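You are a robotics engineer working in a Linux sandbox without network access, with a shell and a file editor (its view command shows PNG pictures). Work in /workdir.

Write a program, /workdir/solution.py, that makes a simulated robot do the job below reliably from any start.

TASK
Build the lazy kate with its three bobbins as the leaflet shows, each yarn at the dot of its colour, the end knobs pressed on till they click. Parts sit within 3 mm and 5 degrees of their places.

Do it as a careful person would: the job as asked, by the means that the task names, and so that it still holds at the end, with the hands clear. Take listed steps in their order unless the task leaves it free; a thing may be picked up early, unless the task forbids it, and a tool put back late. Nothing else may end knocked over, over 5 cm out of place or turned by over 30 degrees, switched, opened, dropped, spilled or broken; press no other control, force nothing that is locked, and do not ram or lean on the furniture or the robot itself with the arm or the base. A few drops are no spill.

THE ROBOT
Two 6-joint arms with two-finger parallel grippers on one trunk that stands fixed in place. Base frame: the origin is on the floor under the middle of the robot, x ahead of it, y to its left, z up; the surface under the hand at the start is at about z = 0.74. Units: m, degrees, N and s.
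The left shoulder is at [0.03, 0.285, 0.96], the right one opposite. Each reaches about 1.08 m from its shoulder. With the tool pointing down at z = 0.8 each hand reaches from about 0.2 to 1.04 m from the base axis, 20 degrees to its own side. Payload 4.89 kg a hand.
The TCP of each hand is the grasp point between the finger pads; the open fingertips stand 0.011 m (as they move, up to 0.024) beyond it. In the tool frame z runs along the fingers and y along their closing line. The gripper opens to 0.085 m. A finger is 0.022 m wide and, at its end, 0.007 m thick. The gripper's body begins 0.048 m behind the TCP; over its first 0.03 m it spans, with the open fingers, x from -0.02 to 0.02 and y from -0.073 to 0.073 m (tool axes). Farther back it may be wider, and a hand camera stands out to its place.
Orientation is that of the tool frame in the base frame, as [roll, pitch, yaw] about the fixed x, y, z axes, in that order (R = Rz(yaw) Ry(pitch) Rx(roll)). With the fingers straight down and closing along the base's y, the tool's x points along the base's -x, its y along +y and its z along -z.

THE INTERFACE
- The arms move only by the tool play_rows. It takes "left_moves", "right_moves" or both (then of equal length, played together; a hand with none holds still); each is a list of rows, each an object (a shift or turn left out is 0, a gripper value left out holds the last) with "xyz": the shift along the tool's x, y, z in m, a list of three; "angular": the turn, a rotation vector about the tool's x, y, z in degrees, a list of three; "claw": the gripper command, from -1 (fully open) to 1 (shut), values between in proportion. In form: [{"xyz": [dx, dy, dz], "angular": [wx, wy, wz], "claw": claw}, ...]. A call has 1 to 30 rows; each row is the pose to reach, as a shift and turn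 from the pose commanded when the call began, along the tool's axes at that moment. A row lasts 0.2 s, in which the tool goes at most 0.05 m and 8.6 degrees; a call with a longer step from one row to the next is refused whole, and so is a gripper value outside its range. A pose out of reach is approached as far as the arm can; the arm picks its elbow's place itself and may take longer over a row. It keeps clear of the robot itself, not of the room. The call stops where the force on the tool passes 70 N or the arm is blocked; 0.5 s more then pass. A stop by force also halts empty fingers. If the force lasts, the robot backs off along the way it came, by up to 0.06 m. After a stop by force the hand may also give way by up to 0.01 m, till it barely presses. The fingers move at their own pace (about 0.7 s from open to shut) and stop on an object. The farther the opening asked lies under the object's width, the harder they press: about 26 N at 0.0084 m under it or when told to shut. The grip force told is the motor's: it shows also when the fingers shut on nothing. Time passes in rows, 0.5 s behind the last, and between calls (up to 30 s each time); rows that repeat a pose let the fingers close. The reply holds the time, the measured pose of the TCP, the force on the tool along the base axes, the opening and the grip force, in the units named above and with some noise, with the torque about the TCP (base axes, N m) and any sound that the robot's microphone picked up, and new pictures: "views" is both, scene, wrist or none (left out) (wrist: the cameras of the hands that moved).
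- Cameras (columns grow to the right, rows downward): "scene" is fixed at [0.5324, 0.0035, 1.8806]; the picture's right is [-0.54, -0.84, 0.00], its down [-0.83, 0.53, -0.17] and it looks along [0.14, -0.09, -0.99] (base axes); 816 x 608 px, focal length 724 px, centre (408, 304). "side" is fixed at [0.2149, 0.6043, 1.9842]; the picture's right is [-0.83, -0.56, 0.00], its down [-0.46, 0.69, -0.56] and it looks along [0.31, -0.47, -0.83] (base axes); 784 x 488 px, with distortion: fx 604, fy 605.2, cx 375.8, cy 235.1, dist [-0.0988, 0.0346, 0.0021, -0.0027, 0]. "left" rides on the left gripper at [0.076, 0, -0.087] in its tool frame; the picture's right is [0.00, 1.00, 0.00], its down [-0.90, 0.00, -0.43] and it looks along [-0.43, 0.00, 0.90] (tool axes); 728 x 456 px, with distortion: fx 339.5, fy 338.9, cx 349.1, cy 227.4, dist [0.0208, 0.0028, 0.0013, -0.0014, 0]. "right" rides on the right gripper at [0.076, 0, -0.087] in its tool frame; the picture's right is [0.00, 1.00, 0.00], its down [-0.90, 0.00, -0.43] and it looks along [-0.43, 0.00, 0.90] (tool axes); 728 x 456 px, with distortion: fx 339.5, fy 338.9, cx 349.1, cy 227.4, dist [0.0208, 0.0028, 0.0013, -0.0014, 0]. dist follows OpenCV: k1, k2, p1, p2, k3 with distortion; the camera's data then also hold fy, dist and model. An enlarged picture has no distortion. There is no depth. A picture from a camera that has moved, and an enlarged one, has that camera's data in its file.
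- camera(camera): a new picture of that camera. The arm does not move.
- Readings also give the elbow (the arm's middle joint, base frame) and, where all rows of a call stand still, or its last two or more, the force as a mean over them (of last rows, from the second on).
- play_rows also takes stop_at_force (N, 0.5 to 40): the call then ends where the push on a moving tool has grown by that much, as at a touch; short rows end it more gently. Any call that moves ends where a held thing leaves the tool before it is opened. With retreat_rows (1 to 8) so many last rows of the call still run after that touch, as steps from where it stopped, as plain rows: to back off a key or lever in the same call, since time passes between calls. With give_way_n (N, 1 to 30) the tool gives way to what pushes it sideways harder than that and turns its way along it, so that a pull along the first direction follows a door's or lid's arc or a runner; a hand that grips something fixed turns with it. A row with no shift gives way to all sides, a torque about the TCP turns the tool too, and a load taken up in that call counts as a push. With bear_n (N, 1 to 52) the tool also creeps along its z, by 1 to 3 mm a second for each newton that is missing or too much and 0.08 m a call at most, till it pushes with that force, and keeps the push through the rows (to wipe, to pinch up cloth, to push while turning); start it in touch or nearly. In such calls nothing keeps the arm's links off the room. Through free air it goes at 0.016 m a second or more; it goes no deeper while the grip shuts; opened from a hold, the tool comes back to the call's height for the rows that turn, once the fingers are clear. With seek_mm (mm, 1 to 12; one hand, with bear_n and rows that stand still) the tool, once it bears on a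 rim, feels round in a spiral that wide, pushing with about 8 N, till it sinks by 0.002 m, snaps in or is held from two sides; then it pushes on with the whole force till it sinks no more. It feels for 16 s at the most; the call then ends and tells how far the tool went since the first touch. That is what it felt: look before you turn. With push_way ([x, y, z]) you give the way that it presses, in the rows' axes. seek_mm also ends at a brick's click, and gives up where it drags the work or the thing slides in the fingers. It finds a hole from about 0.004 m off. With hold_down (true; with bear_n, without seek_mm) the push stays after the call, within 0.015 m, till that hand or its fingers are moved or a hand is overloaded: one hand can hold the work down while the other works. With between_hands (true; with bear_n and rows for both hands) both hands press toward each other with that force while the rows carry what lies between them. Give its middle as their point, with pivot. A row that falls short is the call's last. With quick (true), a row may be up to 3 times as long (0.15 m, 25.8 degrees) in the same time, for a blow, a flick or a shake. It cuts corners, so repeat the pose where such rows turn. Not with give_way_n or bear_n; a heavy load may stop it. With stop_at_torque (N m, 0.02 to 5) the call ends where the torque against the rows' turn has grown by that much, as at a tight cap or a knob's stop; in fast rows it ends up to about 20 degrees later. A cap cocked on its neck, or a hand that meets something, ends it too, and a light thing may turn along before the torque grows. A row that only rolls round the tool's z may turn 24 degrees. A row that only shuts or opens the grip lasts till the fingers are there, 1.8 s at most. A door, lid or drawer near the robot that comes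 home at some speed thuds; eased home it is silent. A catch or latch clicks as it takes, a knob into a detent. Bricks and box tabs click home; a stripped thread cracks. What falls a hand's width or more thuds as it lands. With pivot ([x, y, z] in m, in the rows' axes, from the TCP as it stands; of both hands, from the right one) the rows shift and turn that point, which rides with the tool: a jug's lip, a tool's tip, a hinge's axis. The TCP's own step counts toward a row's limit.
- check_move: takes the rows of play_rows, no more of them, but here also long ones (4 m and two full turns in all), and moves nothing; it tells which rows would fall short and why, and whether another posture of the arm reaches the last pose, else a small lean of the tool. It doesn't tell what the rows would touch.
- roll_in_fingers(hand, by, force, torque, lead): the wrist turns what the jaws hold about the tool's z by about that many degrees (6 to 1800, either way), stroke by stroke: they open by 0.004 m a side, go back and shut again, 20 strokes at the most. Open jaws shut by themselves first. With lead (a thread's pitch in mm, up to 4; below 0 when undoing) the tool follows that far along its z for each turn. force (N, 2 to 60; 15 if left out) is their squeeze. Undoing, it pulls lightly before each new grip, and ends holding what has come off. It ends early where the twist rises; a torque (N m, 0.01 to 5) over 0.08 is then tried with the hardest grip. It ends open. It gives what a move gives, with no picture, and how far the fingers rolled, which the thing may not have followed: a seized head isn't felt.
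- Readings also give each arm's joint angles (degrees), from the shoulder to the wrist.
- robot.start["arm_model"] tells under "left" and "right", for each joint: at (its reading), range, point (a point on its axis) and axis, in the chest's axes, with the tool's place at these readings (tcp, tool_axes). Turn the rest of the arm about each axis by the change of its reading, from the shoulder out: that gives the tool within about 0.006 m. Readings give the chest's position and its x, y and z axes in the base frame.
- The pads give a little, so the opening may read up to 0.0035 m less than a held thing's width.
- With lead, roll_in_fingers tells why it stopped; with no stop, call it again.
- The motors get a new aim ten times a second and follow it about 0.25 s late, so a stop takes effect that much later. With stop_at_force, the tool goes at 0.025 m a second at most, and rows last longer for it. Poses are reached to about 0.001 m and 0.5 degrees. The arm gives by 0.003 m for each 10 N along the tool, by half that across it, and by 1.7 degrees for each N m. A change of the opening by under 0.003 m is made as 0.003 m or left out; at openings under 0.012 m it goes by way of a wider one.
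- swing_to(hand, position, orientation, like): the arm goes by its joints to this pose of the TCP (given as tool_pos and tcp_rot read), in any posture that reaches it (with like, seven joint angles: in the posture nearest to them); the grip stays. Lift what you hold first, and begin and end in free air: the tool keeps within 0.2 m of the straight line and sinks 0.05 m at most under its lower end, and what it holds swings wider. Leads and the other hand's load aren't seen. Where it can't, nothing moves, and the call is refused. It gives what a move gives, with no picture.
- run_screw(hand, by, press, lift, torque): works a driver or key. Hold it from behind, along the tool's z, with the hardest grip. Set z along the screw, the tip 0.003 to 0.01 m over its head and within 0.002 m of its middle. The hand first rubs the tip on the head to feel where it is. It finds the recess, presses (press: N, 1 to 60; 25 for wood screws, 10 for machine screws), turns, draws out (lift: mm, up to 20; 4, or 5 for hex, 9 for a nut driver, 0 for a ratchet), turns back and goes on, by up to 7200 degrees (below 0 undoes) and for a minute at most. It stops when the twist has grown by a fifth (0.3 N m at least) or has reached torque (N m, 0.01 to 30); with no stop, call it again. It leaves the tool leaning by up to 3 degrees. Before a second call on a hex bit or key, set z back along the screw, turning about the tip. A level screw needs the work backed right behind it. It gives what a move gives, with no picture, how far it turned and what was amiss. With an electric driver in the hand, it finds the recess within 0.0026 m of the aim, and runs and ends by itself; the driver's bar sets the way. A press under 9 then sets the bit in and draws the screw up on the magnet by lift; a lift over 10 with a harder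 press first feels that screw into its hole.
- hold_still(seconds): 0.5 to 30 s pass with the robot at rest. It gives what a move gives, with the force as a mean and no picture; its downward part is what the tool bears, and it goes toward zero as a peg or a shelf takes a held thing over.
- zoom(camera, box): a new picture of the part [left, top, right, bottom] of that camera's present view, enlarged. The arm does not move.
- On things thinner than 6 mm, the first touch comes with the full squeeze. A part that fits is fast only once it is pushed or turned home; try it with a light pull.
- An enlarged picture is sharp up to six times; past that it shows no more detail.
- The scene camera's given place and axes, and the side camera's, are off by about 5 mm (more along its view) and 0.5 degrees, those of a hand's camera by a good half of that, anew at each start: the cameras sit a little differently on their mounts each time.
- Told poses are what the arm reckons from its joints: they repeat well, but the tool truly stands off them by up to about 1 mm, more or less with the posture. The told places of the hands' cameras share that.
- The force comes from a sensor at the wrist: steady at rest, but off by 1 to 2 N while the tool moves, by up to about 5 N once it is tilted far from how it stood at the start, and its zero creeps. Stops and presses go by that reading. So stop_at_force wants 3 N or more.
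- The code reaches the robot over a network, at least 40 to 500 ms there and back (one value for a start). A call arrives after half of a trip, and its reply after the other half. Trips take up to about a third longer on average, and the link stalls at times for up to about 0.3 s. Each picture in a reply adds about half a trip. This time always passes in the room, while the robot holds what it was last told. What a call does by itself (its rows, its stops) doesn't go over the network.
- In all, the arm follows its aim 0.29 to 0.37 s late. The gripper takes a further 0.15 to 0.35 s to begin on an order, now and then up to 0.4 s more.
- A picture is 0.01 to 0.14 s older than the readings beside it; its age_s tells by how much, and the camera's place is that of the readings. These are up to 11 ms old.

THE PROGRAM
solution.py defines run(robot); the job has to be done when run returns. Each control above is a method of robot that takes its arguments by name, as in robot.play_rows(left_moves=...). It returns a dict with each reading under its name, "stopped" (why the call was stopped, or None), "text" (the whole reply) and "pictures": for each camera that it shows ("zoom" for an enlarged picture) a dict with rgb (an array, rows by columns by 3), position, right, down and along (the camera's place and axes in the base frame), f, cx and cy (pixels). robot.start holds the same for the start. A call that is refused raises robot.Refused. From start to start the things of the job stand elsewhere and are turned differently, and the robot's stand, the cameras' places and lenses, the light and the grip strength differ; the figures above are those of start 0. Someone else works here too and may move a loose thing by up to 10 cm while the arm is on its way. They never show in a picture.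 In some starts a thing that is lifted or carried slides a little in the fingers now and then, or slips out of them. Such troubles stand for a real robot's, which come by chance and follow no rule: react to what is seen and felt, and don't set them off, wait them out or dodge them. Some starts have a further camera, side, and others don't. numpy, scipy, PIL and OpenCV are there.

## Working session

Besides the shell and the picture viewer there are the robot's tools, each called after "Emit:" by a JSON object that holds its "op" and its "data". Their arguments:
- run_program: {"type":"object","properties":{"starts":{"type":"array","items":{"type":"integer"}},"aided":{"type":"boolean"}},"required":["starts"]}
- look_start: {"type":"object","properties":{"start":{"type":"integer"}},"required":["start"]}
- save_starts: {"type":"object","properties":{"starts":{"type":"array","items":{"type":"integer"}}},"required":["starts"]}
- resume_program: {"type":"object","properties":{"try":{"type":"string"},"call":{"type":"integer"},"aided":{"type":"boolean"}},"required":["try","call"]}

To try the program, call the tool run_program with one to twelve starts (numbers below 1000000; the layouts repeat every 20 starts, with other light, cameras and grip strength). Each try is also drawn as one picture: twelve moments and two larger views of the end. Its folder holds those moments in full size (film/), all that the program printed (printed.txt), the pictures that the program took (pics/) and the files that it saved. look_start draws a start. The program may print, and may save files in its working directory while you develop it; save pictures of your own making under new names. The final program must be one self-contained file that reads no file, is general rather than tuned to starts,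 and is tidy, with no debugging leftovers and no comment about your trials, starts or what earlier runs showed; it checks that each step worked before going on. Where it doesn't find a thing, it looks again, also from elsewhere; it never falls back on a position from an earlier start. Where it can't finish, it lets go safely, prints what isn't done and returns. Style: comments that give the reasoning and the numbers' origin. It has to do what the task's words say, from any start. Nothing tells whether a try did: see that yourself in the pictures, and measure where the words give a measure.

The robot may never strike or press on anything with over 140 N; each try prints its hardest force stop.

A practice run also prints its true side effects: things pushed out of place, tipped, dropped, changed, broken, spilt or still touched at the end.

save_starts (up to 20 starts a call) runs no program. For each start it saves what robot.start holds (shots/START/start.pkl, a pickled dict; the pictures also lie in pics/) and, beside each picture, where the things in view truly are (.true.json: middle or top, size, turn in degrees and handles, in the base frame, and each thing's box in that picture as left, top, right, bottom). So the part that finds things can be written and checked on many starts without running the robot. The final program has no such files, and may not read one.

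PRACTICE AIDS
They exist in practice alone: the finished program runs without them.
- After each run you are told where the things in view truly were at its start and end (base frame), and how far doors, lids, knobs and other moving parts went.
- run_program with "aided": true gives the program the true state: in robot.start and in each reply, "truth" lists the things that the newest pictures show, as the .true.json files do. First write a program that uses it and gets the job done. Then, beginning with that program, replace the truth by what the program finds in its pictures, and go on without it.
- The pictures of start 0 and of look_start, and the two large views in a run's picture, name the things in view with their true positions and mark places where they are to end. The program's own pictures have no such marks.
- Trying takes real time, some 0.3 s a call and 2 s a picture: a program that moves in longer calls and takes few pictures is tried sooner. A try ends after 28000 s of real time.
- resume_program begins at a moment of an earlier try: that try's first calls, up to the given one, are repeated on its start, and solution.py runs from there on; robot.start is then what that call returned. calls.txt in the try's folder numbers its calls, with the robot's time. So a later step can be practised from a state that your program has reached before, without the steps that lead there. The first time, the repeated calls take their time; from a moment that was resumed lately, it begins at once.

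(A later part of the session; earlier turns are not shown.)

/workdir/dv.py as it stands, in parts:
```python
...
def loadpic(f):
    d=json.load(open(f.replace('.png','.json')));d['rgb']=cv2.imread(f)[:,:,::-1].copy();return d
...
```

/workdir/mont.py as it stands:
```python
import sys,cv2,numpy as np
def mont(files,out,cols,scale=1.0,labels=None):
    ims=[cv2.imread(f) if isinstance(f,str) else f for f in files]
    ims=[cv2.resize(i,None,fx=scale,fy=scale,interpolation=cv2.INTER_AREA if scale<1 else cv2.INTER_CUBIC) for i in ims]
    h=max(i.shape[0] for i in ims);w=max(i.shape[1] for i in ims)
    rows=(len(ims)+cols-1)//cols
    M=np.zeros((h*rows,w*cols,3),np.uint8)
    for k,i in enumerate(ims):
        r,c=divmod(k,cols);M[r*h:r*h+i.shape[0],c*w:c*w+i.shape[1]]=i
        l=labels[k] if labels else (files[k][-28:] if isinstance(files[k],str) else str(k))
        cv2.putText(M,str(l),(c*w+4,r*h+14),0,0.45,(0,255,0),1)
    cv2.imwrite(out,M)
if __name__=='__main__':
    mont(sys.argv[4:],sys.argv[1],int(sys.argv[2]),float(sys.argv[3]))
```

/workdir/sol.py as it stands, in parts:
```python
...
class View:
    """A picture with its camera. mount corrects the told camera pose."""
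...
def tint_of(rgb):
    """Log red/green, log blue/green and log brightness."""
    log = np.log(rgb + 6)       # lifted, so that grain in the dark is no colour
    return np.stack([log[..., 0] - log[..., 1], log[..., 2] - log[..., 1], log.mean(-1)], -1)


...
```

View /workdir/v/a.png

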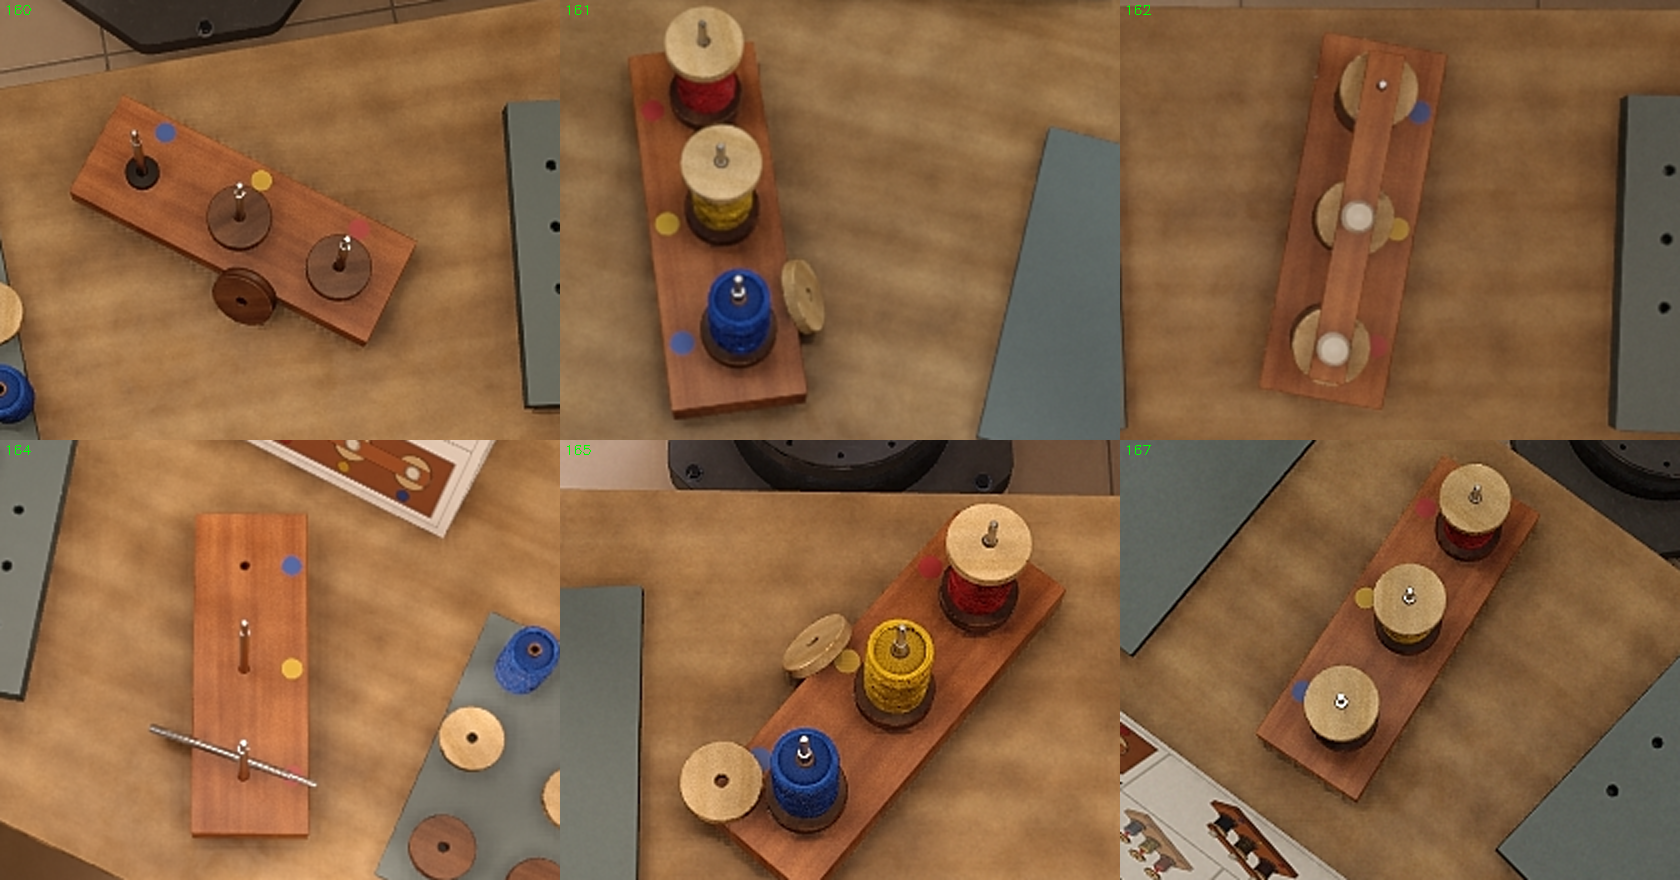

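```bash
cd /workdir && sed -n '/DROP knob/,$p' runs/023_start162/log.txt | grep -v "look \|options" | sed 's/look_round.*| \(knob[^|]*\)| leaflet.*/LR \1/' | cut -c1-220 | head -48; echo; sed -n '/DROP bar/,$p' runs/023_start167/log.txt | sed 's/look_round.*| \(bar[^|]*|.*\)| leaflet.*/LR \1/' | cut -c1-220 | head -24
```

```text
!! DROP knob 6 12 [0.7596 0.1382 0.9676]
!! add dropped knob
   l 728.8 fly [0.33 0.55 1.12] e [-0.3 -0.5  0. ] [-0.  -0.1 -0.1] F [0.9, -0.9, 1.4] w 0.0 {'opening': None} 
    LR knob [0.754 0.344 0.779] 0.48 
== add ['knob', 0]
   r 734.5 fly [ 0.7536 -0.0679  1.0047] e [-0.5  0.2  0.6] [-0. -0.  0.] F [1.8, 0.5, -0.8] w 0.0852 {'opening': 0.085} 
    fit confirm 0.09 [ 0.7519 -0.0698  0.9096] d [-1.7 -1.9 -3.1] lean [-0.   0.1] n1 0.0s
   r 737.4 fly [ 0.7536 -0.0679  1.0047] e [0.1 0.3 1. ] [ 0.2  0.1 -0.1] F [1.1, 0.8, -0.1] w 0.0852 {'opening': 0.085} 
    fit confirm 0.04 [ 0.7521 -0.0679  0.9159] d [-1.5  0.   3.2] lean [0.  0.1] n1 0.0s
   r 742.4 fly [ 0.33 -0.55  1.12] e [ 0.1  0.2 -0.4] [-0.1 -0.2 -0. ] F [0.3, 0.2, -0.3] w 0.0852 {'opening': None} 
   l 745.8 fly [0.6757 0.3176 0.9534] e [ 0.2  0.2 -0.6] [ 0.   0.1 -0.1] F [0.3, -0.7, 0.8] w 0.0348 {'opening': np.float64(0.035)} 
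    fit locate 0.75 [0.6767 0.3151 0.7898] d [ 1.  -2.5  0.1] lean [-0. -0.] n2 0.1s
    fit locate 0.48 [0.6873 0.313  0.779 ] d [22.8 -4.6 -0.2] lean [ 55.8 -11. ] n24 0.2s
    locate knob [0.6767 0.3151 0.7788] axis [-0. -0.  1.]
   l 748.3 hover_over [0.6767 0.3151 0.8246] e [-0.1 -0.  -0.2] [-0.1  0.1 -0.1] F [-0.3, 0.1, 0.7] w 0.0348  
    fit locate 0.66 [0.6767 0.3151 0.7899] d [-0.1  0.   0.2] lean [0. 0.] n2 0.1s
    fit locate 0.48 [0.6878 0.3151 0.7777] d [22.2 -0.  -1.4] lean [57.1 -0.2] n24 0.3s
    locate knob [0.6767 0.3151 0.7789] axis [0. 0. 1.]
   l 751.3 pick [0.6767 0.3151 0.7956] e [-0.2 -0.1  0.3] [-0.1  0.  -0.1] F [1.3, 0.1, 0.7] w 0.0348 {'stop_at_force': 8} 
   l 752.9 pick [0.6766 0.3151 0.7957] e [0.8 0.1 0.5] [-0.1  0.  -0.1] F [0.4, 0.0, 1.4] w 0.0228 {'opening': 0} 
    pick [ 0.7 -0.   6.3] [-0. -0.]
   l 757.3 fly [ 0.7714 -0.037   0.961 ] e [ 0.8  0.1 -1.2] [-0.1  0.   0.2] F [0.3, -1.3, 1.3] w 0.0228 {'opening': None} 
    fit fitted 0.53 [ 0.7719 -0.037   0.9538] d [0.1 0.5 0.3] lean [ 0.6 -0.4] n1 0.1s
    fit fitted 0.53 [ 0.7719 -0.037   0.9538] d [0.1 0.5 0.3] lean [ 0.6 -0.4] n1 0.0s
    gauge [0.2 0.2 6. ] [ 0.1 -0.7] yaw -180.0
    fit sight_tip 0.45 [ 0.7539 -0.0689  0.9027] d [ 0.3 -1.   0. ] lean [0.  0.1] n1 0.0s
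   l 759.8 poise [ 0.7541 -0.0688  0.9427] e [ 0.1  0.4 -0.2] [ 0.  -0.2  0.2] F [-0.2, -1.1, 0.0] w 0.0228  
   l 761.0 line_up [ 0.7541 -0.0689  0.9406] e [ 0.3  0.5 -0.4] [ 0.1 -0.3  0.3] F [-0.1, -0.5, 0.8] w 0.0228  
   l 762.2 line_up [ 0.754  -0.069   0.9384] e [ 0.4  0.6 -0.1] [ 0.   0.2 -0.2] F [0.0, -0.5, 1.1] w 0.0228  
   l 763.4 line_up [ 0.7539 -0.069   0.9364] e [ 0.4 -0.4  0. ] [0.1 0.  0.1] F [-0.3, -1.0, 0.7] w 0.0228  
   l 764.7 line_up [ 0.7539 -0.0687  0.9344] e [ 0.3 -0.6  0. ] [0.1 0.  0.1] F [-0.4, -0.4, 0.6] w 0.0228  
   l 767.7 lower [ 0.754  -0.069   0.9167] e [ 0.2 -0.   2.6] [-0.  -0.1  0.1] F [0.1, -1.1, 6.6] w 0.0228 {'stop_at_force': 7} 
    lower depth 11.4 of 14.0 off [-0.2  0.2]
   l 770.5 release [ 0.7541 -0.069   0.9677] e [ 0.4 -0.1 -1.2] [0. 0. 0.] F [0.4, -1.6, 0.6] w 0.0348 {'opening': np.float64(0.035)} 
    fit confirm 0.72 [ 0.7538 -0.0694  0.9141] d [-0.1 -0.5  1.4] lean [-0.1 -0.3] n1 0.0s
== press ['knob', 0]
   l 774.4 fly [ 0.7539 -0.0689  0.9444] e [-0.2 -0.1 -0.7] [-0.2  0.1 -0.1] F [0.1, -1.1, 1.3] w 0.0 {'opening': 0} 
   l 779.3 press [ 0.7539 -0.0689  0.9014] e [ 1.1 -0.2 35.1] [ 0.1 -0.6 -0.1] F [-0.1, -0.6, 3.5] w 0.0 {'stop_at_force': 34} ['heard: snap', "stopped in row 21 (left hand): the force on the tool changed by as much as w
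   l 780.5 press [ 0.7539 -0.0689  0.9614] e [-1.5  0.3 -1.3] [ 0.1  0.4 -0.1] F [0.5, -0.6, -0.6] w 0.0  
== add ['knob', 1]
   l 783.9 fly [0.6051 0.3195 0.9534] e [-1.7 -0.   0.2] [-0.3  0.2  0.1] F [0.4, -1.2, 1.1] w 0.0348 {'opening': np.float64(0.035)} 
    fit locate 0.75 [0.6066 0.3172 0.7898] d [ 1.5 -2.4  0.1] lean [ 0. -0.] n2 0.1s
    fit locate 0.45 [0.6179 0.3141 0.7785] d [23.9 -5.5 -0.7] lean [ 55.  -16.1] n24 0.2s
    locate knob [0.6066 0.3172 0.7788] axis [ 0. -0.  1.]
   l 786.2 hover_over [0.6066 0.3172 0.8246] e [-1.3  0.3 -0.5] [-0.2  0.3  0. ] F [-0.1, -0.9, 0.5] w 0.0348  
    fit locate 0.68 [0.6066 0.3169 0.7899] d [-0.1 -0.2  0.2] lean [0. 0.] n2 0.1s
    fit locate 0.48 [0.6183 0.3174 0.7772] d [22.8  0.2 -2. ] lean [57.1  1.9] n24 0.2s
    locate knob [0.6066 0.3169 0.7789] axis [0. 0. 1.]

!! DROP bar 3 12 [0.6024 0.331  0.9646]
!! add dropped bar
   l 614.3 fly [0.33 0.55 1.12] e [2.2 0.5 1.1] [-0.   0.4 -0. ] F [0.3, 0.0, -0.1] w 0.0364 {'opening': None} 
    LR bar [0.622 0.356 0.773] 0.52 | knob [0.664 0.311 0.778] 0.54 | knob [0.524 0.33  0.778] 0.53 | knob [0.594 0.32  0.778] 0.51 
== add ['bar', 1]
   r 620.3 fly [ 0.6286 -0.012   1.0038] e [-0.2 -0.2 -0.1] [-0.1  0.2 -0.1] F [-0.1, 0.9, -0.2] w 0.0848 {'opening': 0.085} 
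    look confirm call 358
    fit confirm 0.13 [ 0.6302 -0.0136  0.89  ] d [ 1.6 -1.6  1.3] lean [0.1 0. ] n1 0.0s
   r 623.2 fly [ 0.6286 -0.012   1.0038] e [-0.  -0.1  0. ] [ 0.1  0.2 -0.1] F [-0.2, 1.6, -0.5] w 0.0848 {'opening': 0.085} 
    look confirm call 360
    fit confirm 0.04 [ 0.6302 -0.0128  0.8926] d [ 1.6 -0.8  3.8] lean [0.4 0. ] n1 0.0s
    options left yaw -8 lean 0 rating 23.5 gap -6.3
    options right yaw -8 lean 30 rating 30.3 gap -6.2
   r 627.3 fly [ 0.33 -0.55  1.12] e [ 0.6 -0.2 -0.8] [ 0.  -0.1  0.2] F [-0.2, 0.9, -0.2] w 0.0848 {'opening': None} 
    options left yaw -8 lean 0 rating 23.5 gap -6.3
   l 630.3 fly [0.6043 0.3586 0.9525] e [ 0.3 -0.4  0.3] [ 0.1  0.2 -0.2] F [-0.3, 0.1, 0.2] w 0.0364 {'opening': np.float64(0.038000000000000006)} 
    look pick call 364
    fit locate 0.80 [0.6199 0.3542 0.7784] d [-2.2 -1.8 -0.4] lean [ 0.4 -0. ] n17 0.3s
    locate bar [0.6199 0.3542 0.7724] axis [-0.  0.  1.]
    options left yaw -8 lean 0 rating 24.9 gap -7.7
   l 632.9 hover_over [0.6021 0.3569 0.8129] e [ 0.3 -0.7  0.1] [0.  0.1 0.1] F [0.6, -0.3, -0.1] w 0.0364  
    look pick call 367
    fit locate 0.73 [0.62   0.3544 0.7782] d [ 0.2  0.1 -0.6] lean [ 0.4 -0.1] n17 0.1s
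    locate bar [0.62   0.3544 0.7722] axis [-0.  0.  1.]
```

```bash
cd /workdir && cat > t_a.py <<'E'
from lk import *
ims=[];lab=[]
for s in (160,161,165,162,167,164):
    fs=sorted(glob.glob(f'runs/023_start{s}/pics/*_scene.png'));a,b=[View(loadpic(f)) for f in (fs[2],fs[-1])]
    d=tint_of(cv2.GaussianBlur(b.rgb,(0,0),0.8))-tint_of(cv2.GaussianBlur(a.rgb,(0,0),0.8));d-=np.median(d,axis=(0,1))
    m=np.linalg.norm(d*[1,1,0.7],axis=-1)/0.2
    im=np.repeat((np.clip(m,0,1)*255).astype(np.uint8)[...,None],3,-1)
    ims+=[im if s in(160,161,165,164) else (im*0.3+b.rgb[...,::-1]*0.7).astype(np.uint8)];lab.append(s)
mont(ims,'v/a.png',3,0.7,lab)
E
python t_a.py
```

```text
(no output)
```

View /workdir/v/a.png

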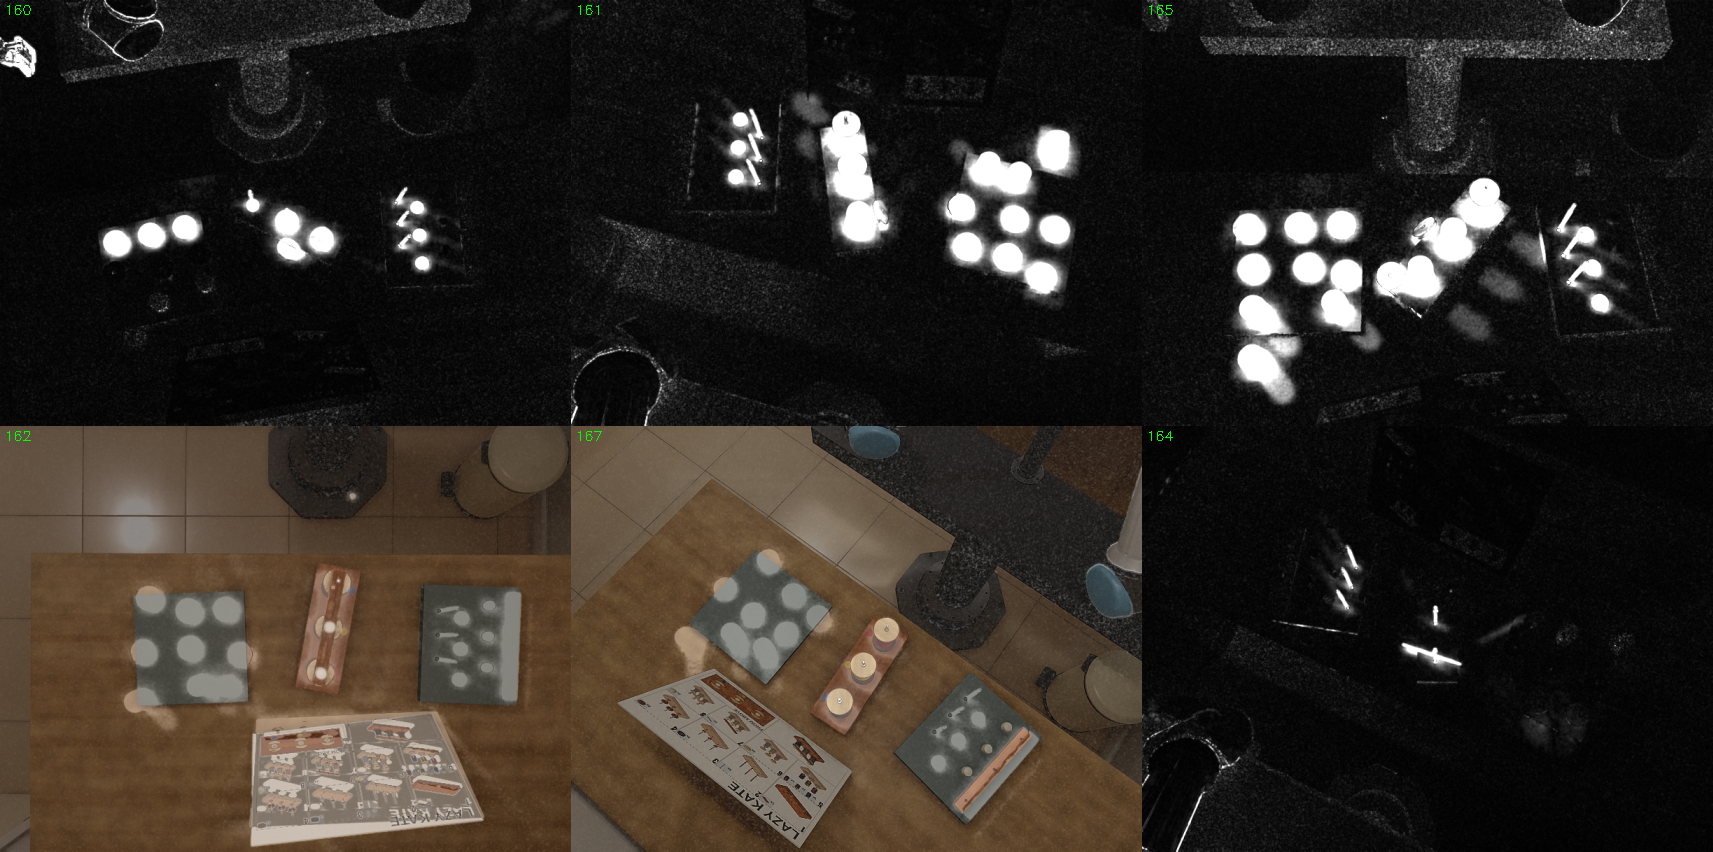

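```bash
cd /workdir && wc -l src/*.py
```

```text
   89 src/a_head.py
  161 src/b_shapes.py
  215 src/c_view.py
  271 src/d_survey.py
  206 src/e_hand.py
  626 src/f_job.py
   77 src/z_log.py
 1645 total
```

```bash
cd /workdir && cat src/a_head.py src/b_shapes.py
```

```text
import copy
import functools
import itertools

import cv2
import numpy as np
from scipy.optimize import least_squares
from scipy.spatial.transform import Rotation

MM = 0.001
UP = np.array([0.0, 0.0, 1.0])


class Setback(Exception):
    """A step went otherwise than planned. The job then looks round and tries again."""


# ---------------------------------------------------------------- geometry

def unit(v):
    v = np.asarray(v, float)
    return v / np.maximum(np.linalg.norm(v, axis=-1, keepdims=True), 1e-12)


def turn(axis, degrees):
    return Rotation.from_rotvec(unit(axis) * np.radians(degrees)).as_matrix()


def angle_between(a, b):
    return float(np.degrees(np.arccos(np.clip(unit(a) @ unit(b), -1, 1))))


def heading(v):
    return float(np.degrees(np.arctan2(v[1], v[0])))


def half_turn(degrees):
    """The same line's heading between -90 and 90."""
    return (degrees + 90) % 180 - 90


def swing(a, b):
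    """The smallest rotation that takes direction a to direction b."""
    axis = np.cross(a, b)
    if np.linalg.norm(axis) < 1e-9:
        axis = np.cross(a, [0.6, 0.8, 0.1])
    return turn(axis, angle_between(a, b))


def crossing(starts, throughs):
    """The point nearest to the lines that lead from each start through a second point."""
    ways = unit(np.subtract(throughs, starts))
    across = np.eye(3) - ways[:, :, None] * ways[:, None]
    return np.linalg.solve(across.sum(axis=0), np.einsum("nij,nj->i", across, starts))


class Pose:
    """A rigid placement: pose(points) maps the thing's own axes to the outer frame."""

    def __init__(self, p=(0, 0, 0), R=None):
        self.p = np.array(p, float)
        self.R = np.eye(3) if R is None else np.array(R, float)

    def __call__(self, points):
        return np.asarray(points, float) @ self.R.T + self.p

    def __mul__(self, other):
        return Pose(self(other.p), self.R @ other.R)

    def inverse(self):
        return Pose(-self.p @ self.R, self.R.T)

    def shifted(self, by):
        return Pose(self.p + by, self.R)

    def raised(self, by):
        return self.shifted(UP * by)

    def nudged(self, six):
        """Shifted and turned (radians, about its own origin) along the outer axes."""
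        return Pose(self.p + six[:3], Rotation.from_rotvec(six[3:]).as_matrix() @ self.R)

    def offset_to(self, other):
        """The six numbers that nudge this pose into the other."""
        return np.r_[other.p - self.p, Rotation.from_matrix(other.R @ self.R.T).as_rotvec()]

    @property
    def axis(self):
        return self.R[:, 2]


# ------------------------------------------------------------------ shapes
# A shape's origin is the middle of its top face and its z points up. All sizes
# are in mm, as measured in enlarged pictures of the parts.

def circle(radius, z, centre=(0, 0), count=48):
    """Points, tangents and outward directions round a level circle."""
    a = np.linspace(0, 2 * np.pi, count, endpoint=False)
    out = np.stack([np.cos(a), np.sin(a), 0 * a], 1)
    return radius * out + [centre[0], centre[1], z], np.cross(UP, out), out


def segment(a, b, spacing=4 * MM):
    count = max(2, int(np.linalg.norm(b - a) / spacing))
    along = (np.arange(count)[:, None] + 0.5) / count
    return a + along * (b - a), np.tile(unit(b - a), (count, 1))


def joined(curves):
    return np.concatenate([c[0] for c in curves]), np.concatenate([c[1] for c in curves])


class Turned:
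    """A round part, given by its (radius, height) profile from the top's middle outward and down."""

    def __init__(self, *profile, faint=(), smooth=(), sunk=()):
        self.sunk = sunk        # corners of the profile that the rim hides in a view from the side
        self.faint = faint      # corners that only a close look tells from their neighbours
        self.smooth = smooth    # rounded corners, which show only against what lies behind them
        self.profile = np.array(profile, float) * MM
        self.squash = np.ones(3)
        self.radius = self.profile[:, 0].max()
        self.height = -self.profile[:, 1].min()
        self.width = 2 * self.radius
        self.half = np.array([self.radius, self.radius, self.height / 2])
        self.middle = -self.half[2] * UP
        self.hull = np.concatenate([circle(r, z, count=16)[0] for r, z in self.profile])

    def outline(self, eye, fine):
        """Points and tangents of the edges that show from eye (in the part's own axes)."""
        steps = np.diff(self.profile, axis=0)
        normals = unit(np.stack([-steps[:, 1], steps[:, 0]], 1))
        curves = []
        for i, (r, z) in enumerate(self.profile):
            end_on = unit(eye - z * UP)[2] * np.sign(z - self.middle[2]) > 0.35
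            if r > 0 and (fine or i not in self.faint) and (end_on or i not in self.sunk):
                points, tangents, out = circle(r, z, count=int(np.clip(r / MM * 4, 16, 64)))
                facing = [np.sum((nr * out + nz * UP) * (eye - points), 1) > 0 for nr, nz in normals[max(i - 1, 0):i + 1]]
                shown = facing[0] ^ facing[-1] if i in self.smooth else facing[0] | facing[-1]
                curves.append((points[shown], tangents[shown]))
        for (r0, z0), (r1, z1), (nr, nz) in zip(self.profile, self.profile[1:], normals):
            # A wall's silhouette is where the line of sight grazes it.
            if nr > 0.5 and z0 - z1 > 2 * MM:
                cosine = (r0 + (z0 - eye[2]) * nz / nr) / max(np.hypot(*eye[:2]), 1e-6)
                for side in (-1, 1) if abs(cosine) < 1 else ():
                    a = np.arctan2(eye[1], eye[0]) + side * np.arccos(cosine)
                    out = np.array([np.cos(a), np.sin(a), 0])
                    curves.append(segment(r0 * out + z0 * UP, r1 * out + z1 * UP, max(2 * MM, (z0 - z1) / 20)))
        return [part * self.squash for part in joined(curves)]

    def squashed(self, *by):
        other = copy.copy(self)
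        other.squash = np.array(by, float)
        return other

    def distance(self, points):
        """Signed distance to the enclosing cylinder."""
        return outside([np.hypot(points[..., 0], points[..., 1]) - self.radius,
                        abs(points[..., 2] + self.height / 2) - self.height / 2])


class Board:
    """A box with circles (x, y, radius, z) marked on or bored into its top face."""

    def __init__(self, size, circles=(), middle_y=0, bevel=0):
        self.corner = (np.array(size, float) - bevel) * MM / 2      # an edge shows along the middle of its bevel
        self.half = np.array(size, float) * MM / 2
        self.middle = np.array([0, middle_y * MM, -self.half[2]])
        self.circles = np.array(circles, float).reshape(-1, 4) * MM
        self.width, self.height = 2 * self.half[1:]
        self.hull = self.middle + self.half * list(itertools.product((-1, 1), repeat=3))

    def outline(self, eye, fine):
        curves = []
        if eye[2] > 0:
            curves += [circle(r, z, (x, y), 24) for x, y, r, z in self.circles]
        for i, j in ((0, 1), (0, 2), (1, 2)):
            for si, sj in itertools.product((-1, 1), repeat=2):
                if max(si * (eye - self.middle)[i] - self.half[i], sj * (eye - self.middle)[j] - self.half[j]) > 0:
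                    at, along = np.zeros(3), np.zeros(3)
                    at[[i, j]] = si * self.corner[i], sj * self.corner[j]
                    along[3 - i - j] = self.corner[3 - i - j]
                    curves.append(segment(self.middle + at - along, self.middle + at + along, 8 * MM))
        return joined(curves)

    def distance(self, points):
        return outside(np.moveaxis(abs(points - self.middle) - self.half, -1, 0))


def outside(gaps):
    gaps = np.asarray(gaps)
    return np.linalg.norm(np.maximum(gaps, 0), axis=0) + np.minimum(gaps.max(axis=0), 0)


def two_ended(height, *profile, **corners):
    """A round part that is the same either way up, from the upper half of its profile."""
    last = 2 * len(profile) - 1
    return Turned(*profile, *[(r, -height - z) for r, z in reversed(profile)],
                  **{kind: which + tuple(last - i for i in which) for kind, which in corners.items()})


def ring(radius, height):
    """A disc with 0.8 mm chamfers, whose 8.6 mm bore has a 1 mm lead-in."""
    return two_ended(height, (4.3, -1), (5.3, 0), (radius - 0.8, 0), (radius, -0.8), faint=(1, 2), sunk=(0,))


def rod_top(length):
    """So much (m) of a rod from its thin end down."""
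    shaft = [(3, -25), (4, -25.5), (4, -length / MM)] if length > 26 * MM else [(3, -length / MM)]
    return Turned((0, 0), (1.8, 0), (3, -3), *shaft)


PLACES = np.array([[-95, 0, 0], [0, 0, 0], [95, 0, 0]]) * MM     # the base's holes, 6 mm off its centre line
DOTS = PLACES + [0, -42.1 * MM, 0]
SOCKETS = np.array([[-35, 75, 0], [20, 75, 0], [75, 75, 0]]) * MM    # where the thick tray holds the rods
HOLE_DEPTH = 21 * MM
SOCKET_DEPTH = 22 * MM

BASE = Board((290, 100, 32), [c for x in (-95, 0, 95) for c in ((x, 0, 4.15, -1), (x, -42.1, 9, 0.1))], -6, 0.8)
BAR = Board((240, 26, 12), [(x, 0, 3.3, 0) for x in (-95, 0, 95)], bevel=0.8)
THICK_TRAY = Board((270, 220, 28), bevel=0.8)
THIN_TRAY = Board((260, 260, 12), bevel=0.8)
LEAFLET = Board((420, 300, 4))
LEAFLET_LEAN = 60
ROD = Turned((0, 0), (1.8, 0), (3, -3), (3, -25), (4, -25.5), (4, -151), (3, -152), (0, -152))
ROD_HEAD = Turned((0, 0), (1.8, 0), (3, -3), (3, -6), smooth=(2, 3))
WASHER = ring(15, 9)
WHORL = ring(28, 14)
FLANGE = ring(28, 10)
CORE = two_ended(70, (3.8, 0), (5.25, 0), (6.25, -2.4), (16.8, -1.5), (19, -0.8), (21.2, -3),
                 faint=(1,), smooth=(4, 5), sunk=(0, 1, 2, 3))
KNOB = Turned((0, 0), (9, -3), (11.5, -7.9), (11.5, -20), (9, -22), (0, -22), smooth=(2, 3, 4))

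YARNS = ("red", "yellow", "blue")
PARTS = {"rod": ROD, "washer": WASHER, "whorl": WHORL, "flange": FLANGE, "bar": BAR, "knob": KNOB,
         **{yarn + " core": CORE for yarn in YARNS}}
SHAPES = {"base": BASE, "thick tray": THICK_TRAY, "thin tray": THIN_TRAY, "leaflet": LEAFLET, **PARTS}


class Thing:
    def __init__(self, name, pose, score=1.0):
        self.name, self.pose, self.score = name, pose, score
        self.kind = name.split()[-1]
        self.shape = SHAPES[name]
        self.middle = pose(self.shape.middle)
        self.hull = pose(self.shape.hull)
        self.lies = angle_between(pose.axis, UP) > 60

    def distance(self, points):
        return self.shape.distance(self.pose.inverse()(points))
```

```bash
cd /workdir && cat src/c_view.py
```

```text
# ------------------------------------------------------------------ seeing

class View:
    """A picture with its camera. mount corrects the told camera pose."""

    def __init__(self, picture, mount=Pose()):
        self.rgb = np.ascontiguousarray(picture["rgb"], np.float32)
        axes = np.array([picture["right"], picture["down"], picture["along"]], float).T
        self.told = Pose(picture["position"], Rotation.from_matrix(axes).as_matrix())
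        self.camera = self.told * mount
        self.focal = np.array([picture["f"], picture.get("fy", picture["f"])], float)
        self.centre = np.array([picture["cx"], picture["cy"]], float) - 0.5     # told from the first pixel's corner
        self.dist = picture.get("dist")
        self.size = np.array(self.rgb.shape[1::-1])
        self.blockers = []      # (shape, pose) of what may hide the thing looked at
        self._blurred = {}

    def project(self, points, camera=None):
        camera = camera or self.camera
        q = (np.asarray(points, float) - camera.p) @ camera.R
        depth = np.maximum(q[..., 2], 1e-3)
        x, y = np.clip(q[..., 0] / depth, -2, 2), np.clip(q[..., 1] / depth, -2, 2)
        if self.dist is not None:
            k1, k2, p1, p2, k3 = self.dist
            r = x * x + y * y
            gain = 1 + r * (k1 + r * (k2 + r * k3))
            x, y = x * gain + 2 * p1 * x * y + p2 * (r + 2 * x * x), y * gain + p1 * (r + 2 * y * y) + 2 * p2 * x * y
        return np.stack([x, y], -1) * self.focal + self.centre

    def contains(self, pixels, margin=3):
        return np.all((pixels >= margin) & (pixels <= self.size - 1 - margin), axis=-1)

    def pixel_size(self, point):
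        return float((point - self.camera.p) @ self.camera.axis / self.focal[0])

    def at_height(self, point, z):
        """Where the line of sight through point (or each of several) meets the level z."""
        ray = point - self.camera.p
        return self.camera.p + ray * (z - self.camera.p[2]) / ray[..., 2:]

    def hidden(self, points):
        """Whether a blocker (taken as its enclosing box) lies between the camera and each point."""
        hidden = np.zeros(points.shape[:-1], bool)
        for shape, pose in self.blockers:
            back = pose.inverse()
            eye = back(self.camera.p) - shape.middle
            rays = back(points) - shape.middle - eye + 1e-12
            a, b = (-shape.half - eye) / rays, (shape.half - eye) / rays
            enter, leave = np.minimum(a, b).max(-1), np.maximum(a, b).min(-1)
            hidden |= (enter < leave) & (enter < 1) & (leave > 0)
        return hidden

    def blurred(self, sigma):
        """The smoothed picture, lifted a little so that grain in the dark is no large relative change."""
        if sigma not in self._blurred:
            self._blurred[sigma] = cv2.GaussianBlur(self.rgb, (0, 0), sigma) + 25
        return self._blurred[sigma]

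    @staticmethod
    def sample(image, pixels):
        flat = np.asarray(pixels, np.float32).reshape(-1, 2)
        padded = np.pad(flat, ((0, -len(flat) % 1024), (0, 0))).reshape(-1, 1024, 2)
        values = cv2.remap(image, padded, None, cv2.INTER_LINEAR, borderMode=cv2.BORDER_REPLICATE)
        return values.reshape(-1, *image.shape[2:])[:len(flat)].reshape(*pixels.shape[:-1], *image.shape[2:])

    def edges_of(self, shape, pose):
        """The shape's visible edge points (own axes), their pixels and their normals in the picture."""
        points, tangents = shape.outline(pose.inverse()(self.camera.p), self.pixel_size(pose.p) < FINE_PIXEL)
        pixels = self.project(pose(points))
        along = unit(self.project(pose(points + tangents * 1e-4)) - pixels)
        keep = self.contains(pixels) & ~self.hidden(pose(points))
        return points[keep], pixels[keep], along[keep][:, ::-1] * [1, -1]

    def scores(self, shape, pose, shifts, sigma):
        """How well the picture's edges follow the outline (0 to 1), for each shift of the pose."""
        points, _, normals = self.edges_of(shape, pose)
        if len(points) < 8:
            return np.zeros(len(shifts))
        thin = slice(None, None, 1 + len(points) // 160)
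        points, normals = points[thin], normals[thin]
        pixels = self.project(pose(points) + shifts[:, None])
        image = self.blurred(sigma)

        def step(way):
            return np.linalg.norm(np.log(self.sample(image, pixels + way * sigma) / self.sample(image, pixels - way * sigma)), axis=-1)

        across, along = step(normals), step(normals[:, ::-1] * [1, -1])
        # Texture and crossing edges change the picture along the outline too, and so earn nothing.
        return np.mean((across - along) / (across + along + EDGE_STEP) * self.contains(pixels), axis=1)

    def match(self, shape, pose, reach, sigma):
        """For each outline point the nearest clear edge within reach pixels across it, with a weight."""
        points, pixels, normals = self.edges_of(shape, pose)
        if len(points) == 0:
            return points, pixels, normals, np.zeros(0)
        offsets = np.arange(-reach - 1.5, reach + 1.6, 0.5)
        line = pixels[:, None] + offsets[:, None] * normals[:, None]
        side = normals[:, None, ::-1] * [1, -1]
        profile = sum(self.sample(self.blurred(sigma), line + side * k * sigma) for k in (-1.5, 0, 1.5)) / 3
        profile /= profile.mean(axis=1, keepdims=True)      # an edge counts alike in light and shade
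        slope = np.linalg.norm(profile[:, 4:] - profile[:, :-4], axis=-1) * sigma
        left, middle, right = slope[:, :-2], slope[:, 1:-1], slope[:, 2:]
        offsets = offsets[3:-3]
        clear = (middle >= left) & (middle > right)
        strength = clear * middle ** 2 / (middle ** 2 + EDGE_STEP ** 2)
        best = np.arange(len(points)), np.argmax(strength * np.exp(-(offsets / reach) ** 2), axis=1)
        fine = 0.25 * (left[best] - right[best]) / np.minimum(left[best] - 2 * middle[best] + right[best], -1e-9)
        return points, pixels + (offsets[best[1]] + np.clip(fine, -0.5, 0.5))[:, None] * normals, normals, strength[best]


EDGE_STEP = 0.08        # a relative change of colour well above the grain: about 5 % in each channel
FINE_PIXEL = 0.22 * MM  # with pixels under this, both edges of a 0.8 mm chamfer show apart


def grid(span, step, axes=((1, 0, 0), (0, 1, 0))):
    """All shifts up to span (one for all, or one for each axis) along the axes."""
    ticks = [np.arange(-int(s / step), int(s / step) + 1) * step for s in np.broadcast_to(span, len(axes))]
    return np.stack(np.meshgrid(*ticks), -1).reshape(-1, len(axes)) @ np.array(axes, float)


def search(views, shape, poses, shifts, step):
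    """The best of the poses under the best of the shifts, which lie step apart; and its score."""
    best = None
    for pose in poses:
        score = np.mean([view.scores(shape, pose, shifts, round(max(0.7, 0.6 * step / view.pixel_size(pose.p)), 1))
                         for view in views], axis=0)
        if best is None or score.max() > best[1]:
            best = pose.shifted(shifts[score.argmax()]), float(score.max())
    return best


def misfit(view, matches, pose, camera=None):
    points, pixels, normals, _ = matches
    return np.sum((view.project(pose(points), camera) - pixels) * normals, axis=1)


def refine(views, shape, pose, doubt, reaches=(4, 3, 2, 1.5, 1.5), prior=None):
    """Fit the outline to the edges. doubt: how far (3 x m, 3 x degrees) the prior pose may be off.

    Returns the pose and the share of its outline that lies on edges."""
    prior = prior or pose
    doubt = np.array(doubt, float) * np.repeat([1, np.radians(1)], 3) + 1e-7
    share = 0.0
    for reach in reaches:
        matches = [view.match(shape, pose, reach, max(0.7, reach / 4)) for view in views]
        clear = np.concatenate([m[3] for m in matches])
        if len(clear) < 8:
            return pose, 0.0

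        def errors(trial):
            return np.concatenate([misfit(view, m, trial) for view, m in zip(views, matches)])

        for _ in range(3):
            error = errors(pose)
            slopes = np.stack([(errors(pose.nudged(d * 1e-5)) - error) / 1e-5 for d in np.eye(6)], 1) * doubt
            # Neighbouring points err together, so each counts as if it were good to 2 pixels only.
            weight = clear / (1 + (3 * error / reach) ** 2) / 2 ** 2
            off = prior.offset_to(pose) / doubt
            pose = pose.nudged(-doubt * np.linalg.solve(slopes.T * weight @ slopes + np.eye(6), slopes.T @ (weight * error) + off))
        pixel = np.concatenate([np.full(len(m[3]), view.pixel_size(pose.p)) for view, m in zip(views, matches)])
        share = float(np.mean(clear * (abs(errors(pose)) < np.maximum(1, 0.25 * MM / pixel))))
    return pose, share


def agreement(views, shape, pose):
    """The outline's score in the view that bears it out least, on a scale (0.25 mm) that is alike for all fits."""
    return float(min(view.scores(shape, pose, np.zeros((1, 3)), round(max(0.8, 0.25 * MM / view.pixel_size(pose.p)), 1))[0]
                     for view in views))


def fit(views, shape, poses, shifts, step, doubt):
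    """Search, then refine. Returns the pose and its agreement with the pictures."""
    pose, _ = search(views, shape, poses, shifts, step)
    reach = max(3, 1.2 * step / min(view.pixel_size(pose.p) for view in views))
    pose, _ = refine(views, shape, pose, doubt, np.geomspace(reach, 1.5, 5).round(1))
    return pose, agreement(views, shape, pose)


def tint_of(rgb):
    """Log red/green, log blue/green and log brightness."""
    log = np.log(rgb + 6)       # lifted, so that grain in the dark is no colour
    return np.stack([log[..., 0] - log[..., 1], log[..., 2] - log[..., 1], log.mean(-1)], -1)


def streak(view, rod):
    """A lying rod's two ends, seen on the level of its guessed middle, and how thick each of them looks.

    Its flanks mirror the ground, so it has no outline to fit. But its back differs from what lies 6 mm to either side."""
    lengthwise, sideways, best = np.arange(-115, 116) * MM, np.arange(-60, 61) * MM / 2, None
    for by in np.arange(-9, 9.1, 0.5):
        along, across, _ = turn(UP, heading(rod.pose.axis) + by).T
        points = rod.middle + lengthwise[:, None, None] * along + sideways[:, None] * across
        strip = tint_of(view.sample(view.blurred(1), view.project(points))) * [1, 1, 0.4]      # shade counts less than colour
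        ridge = np.maximum(0, np.sum((strip[:, 12:-12] - strip[:, :-24]) * (strip[:, 12:-12] - strip[:, 24:]), axis=-1))
        # The rod is the run along which a narrow band gains the most over a middling value.
        gain = np.cumsum(cv2.blur(ridge / (ridge + EDGE_STEP ** 2), (7, 1)) - 0.4, axis=0)
        run = gain - np.minimum.accumulate(gain)
        if best is None or run.max() > best[0]:
            last, column = np.unravel_index(run.argmax(), run.shape)
            first = gain[:last + 1, column].argmin()
            best = run.max(), points[[first, last], column + 12], strip[first:last, column:column + 25]
    _, ends, strip = best
    if len(strip) < 100:
        raise Setback("the rod is not where it was")

    def thickness(rows):
        """Across the thin end, the shaft's pattern shows at three quarters of its width."""
        end, shaft, ticks = np.median(rows[10:22], axis=0), np.median(rows[30:42], axis=0), np.arange(-12, 13)
        thin, thick = [min(np.sum(np.diff(end.T - [np.interp(ticks / scale + shift, ticks, channel) for channel in shaft.T]) ** 2)
                           for shift in np.arange(-1.5, 1.6, 0.25)) for scale in (0.75, 1)]
        return np.log(thin / thick)

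    return ends, [thickness(strip), thickness(strip[::-1])]
```

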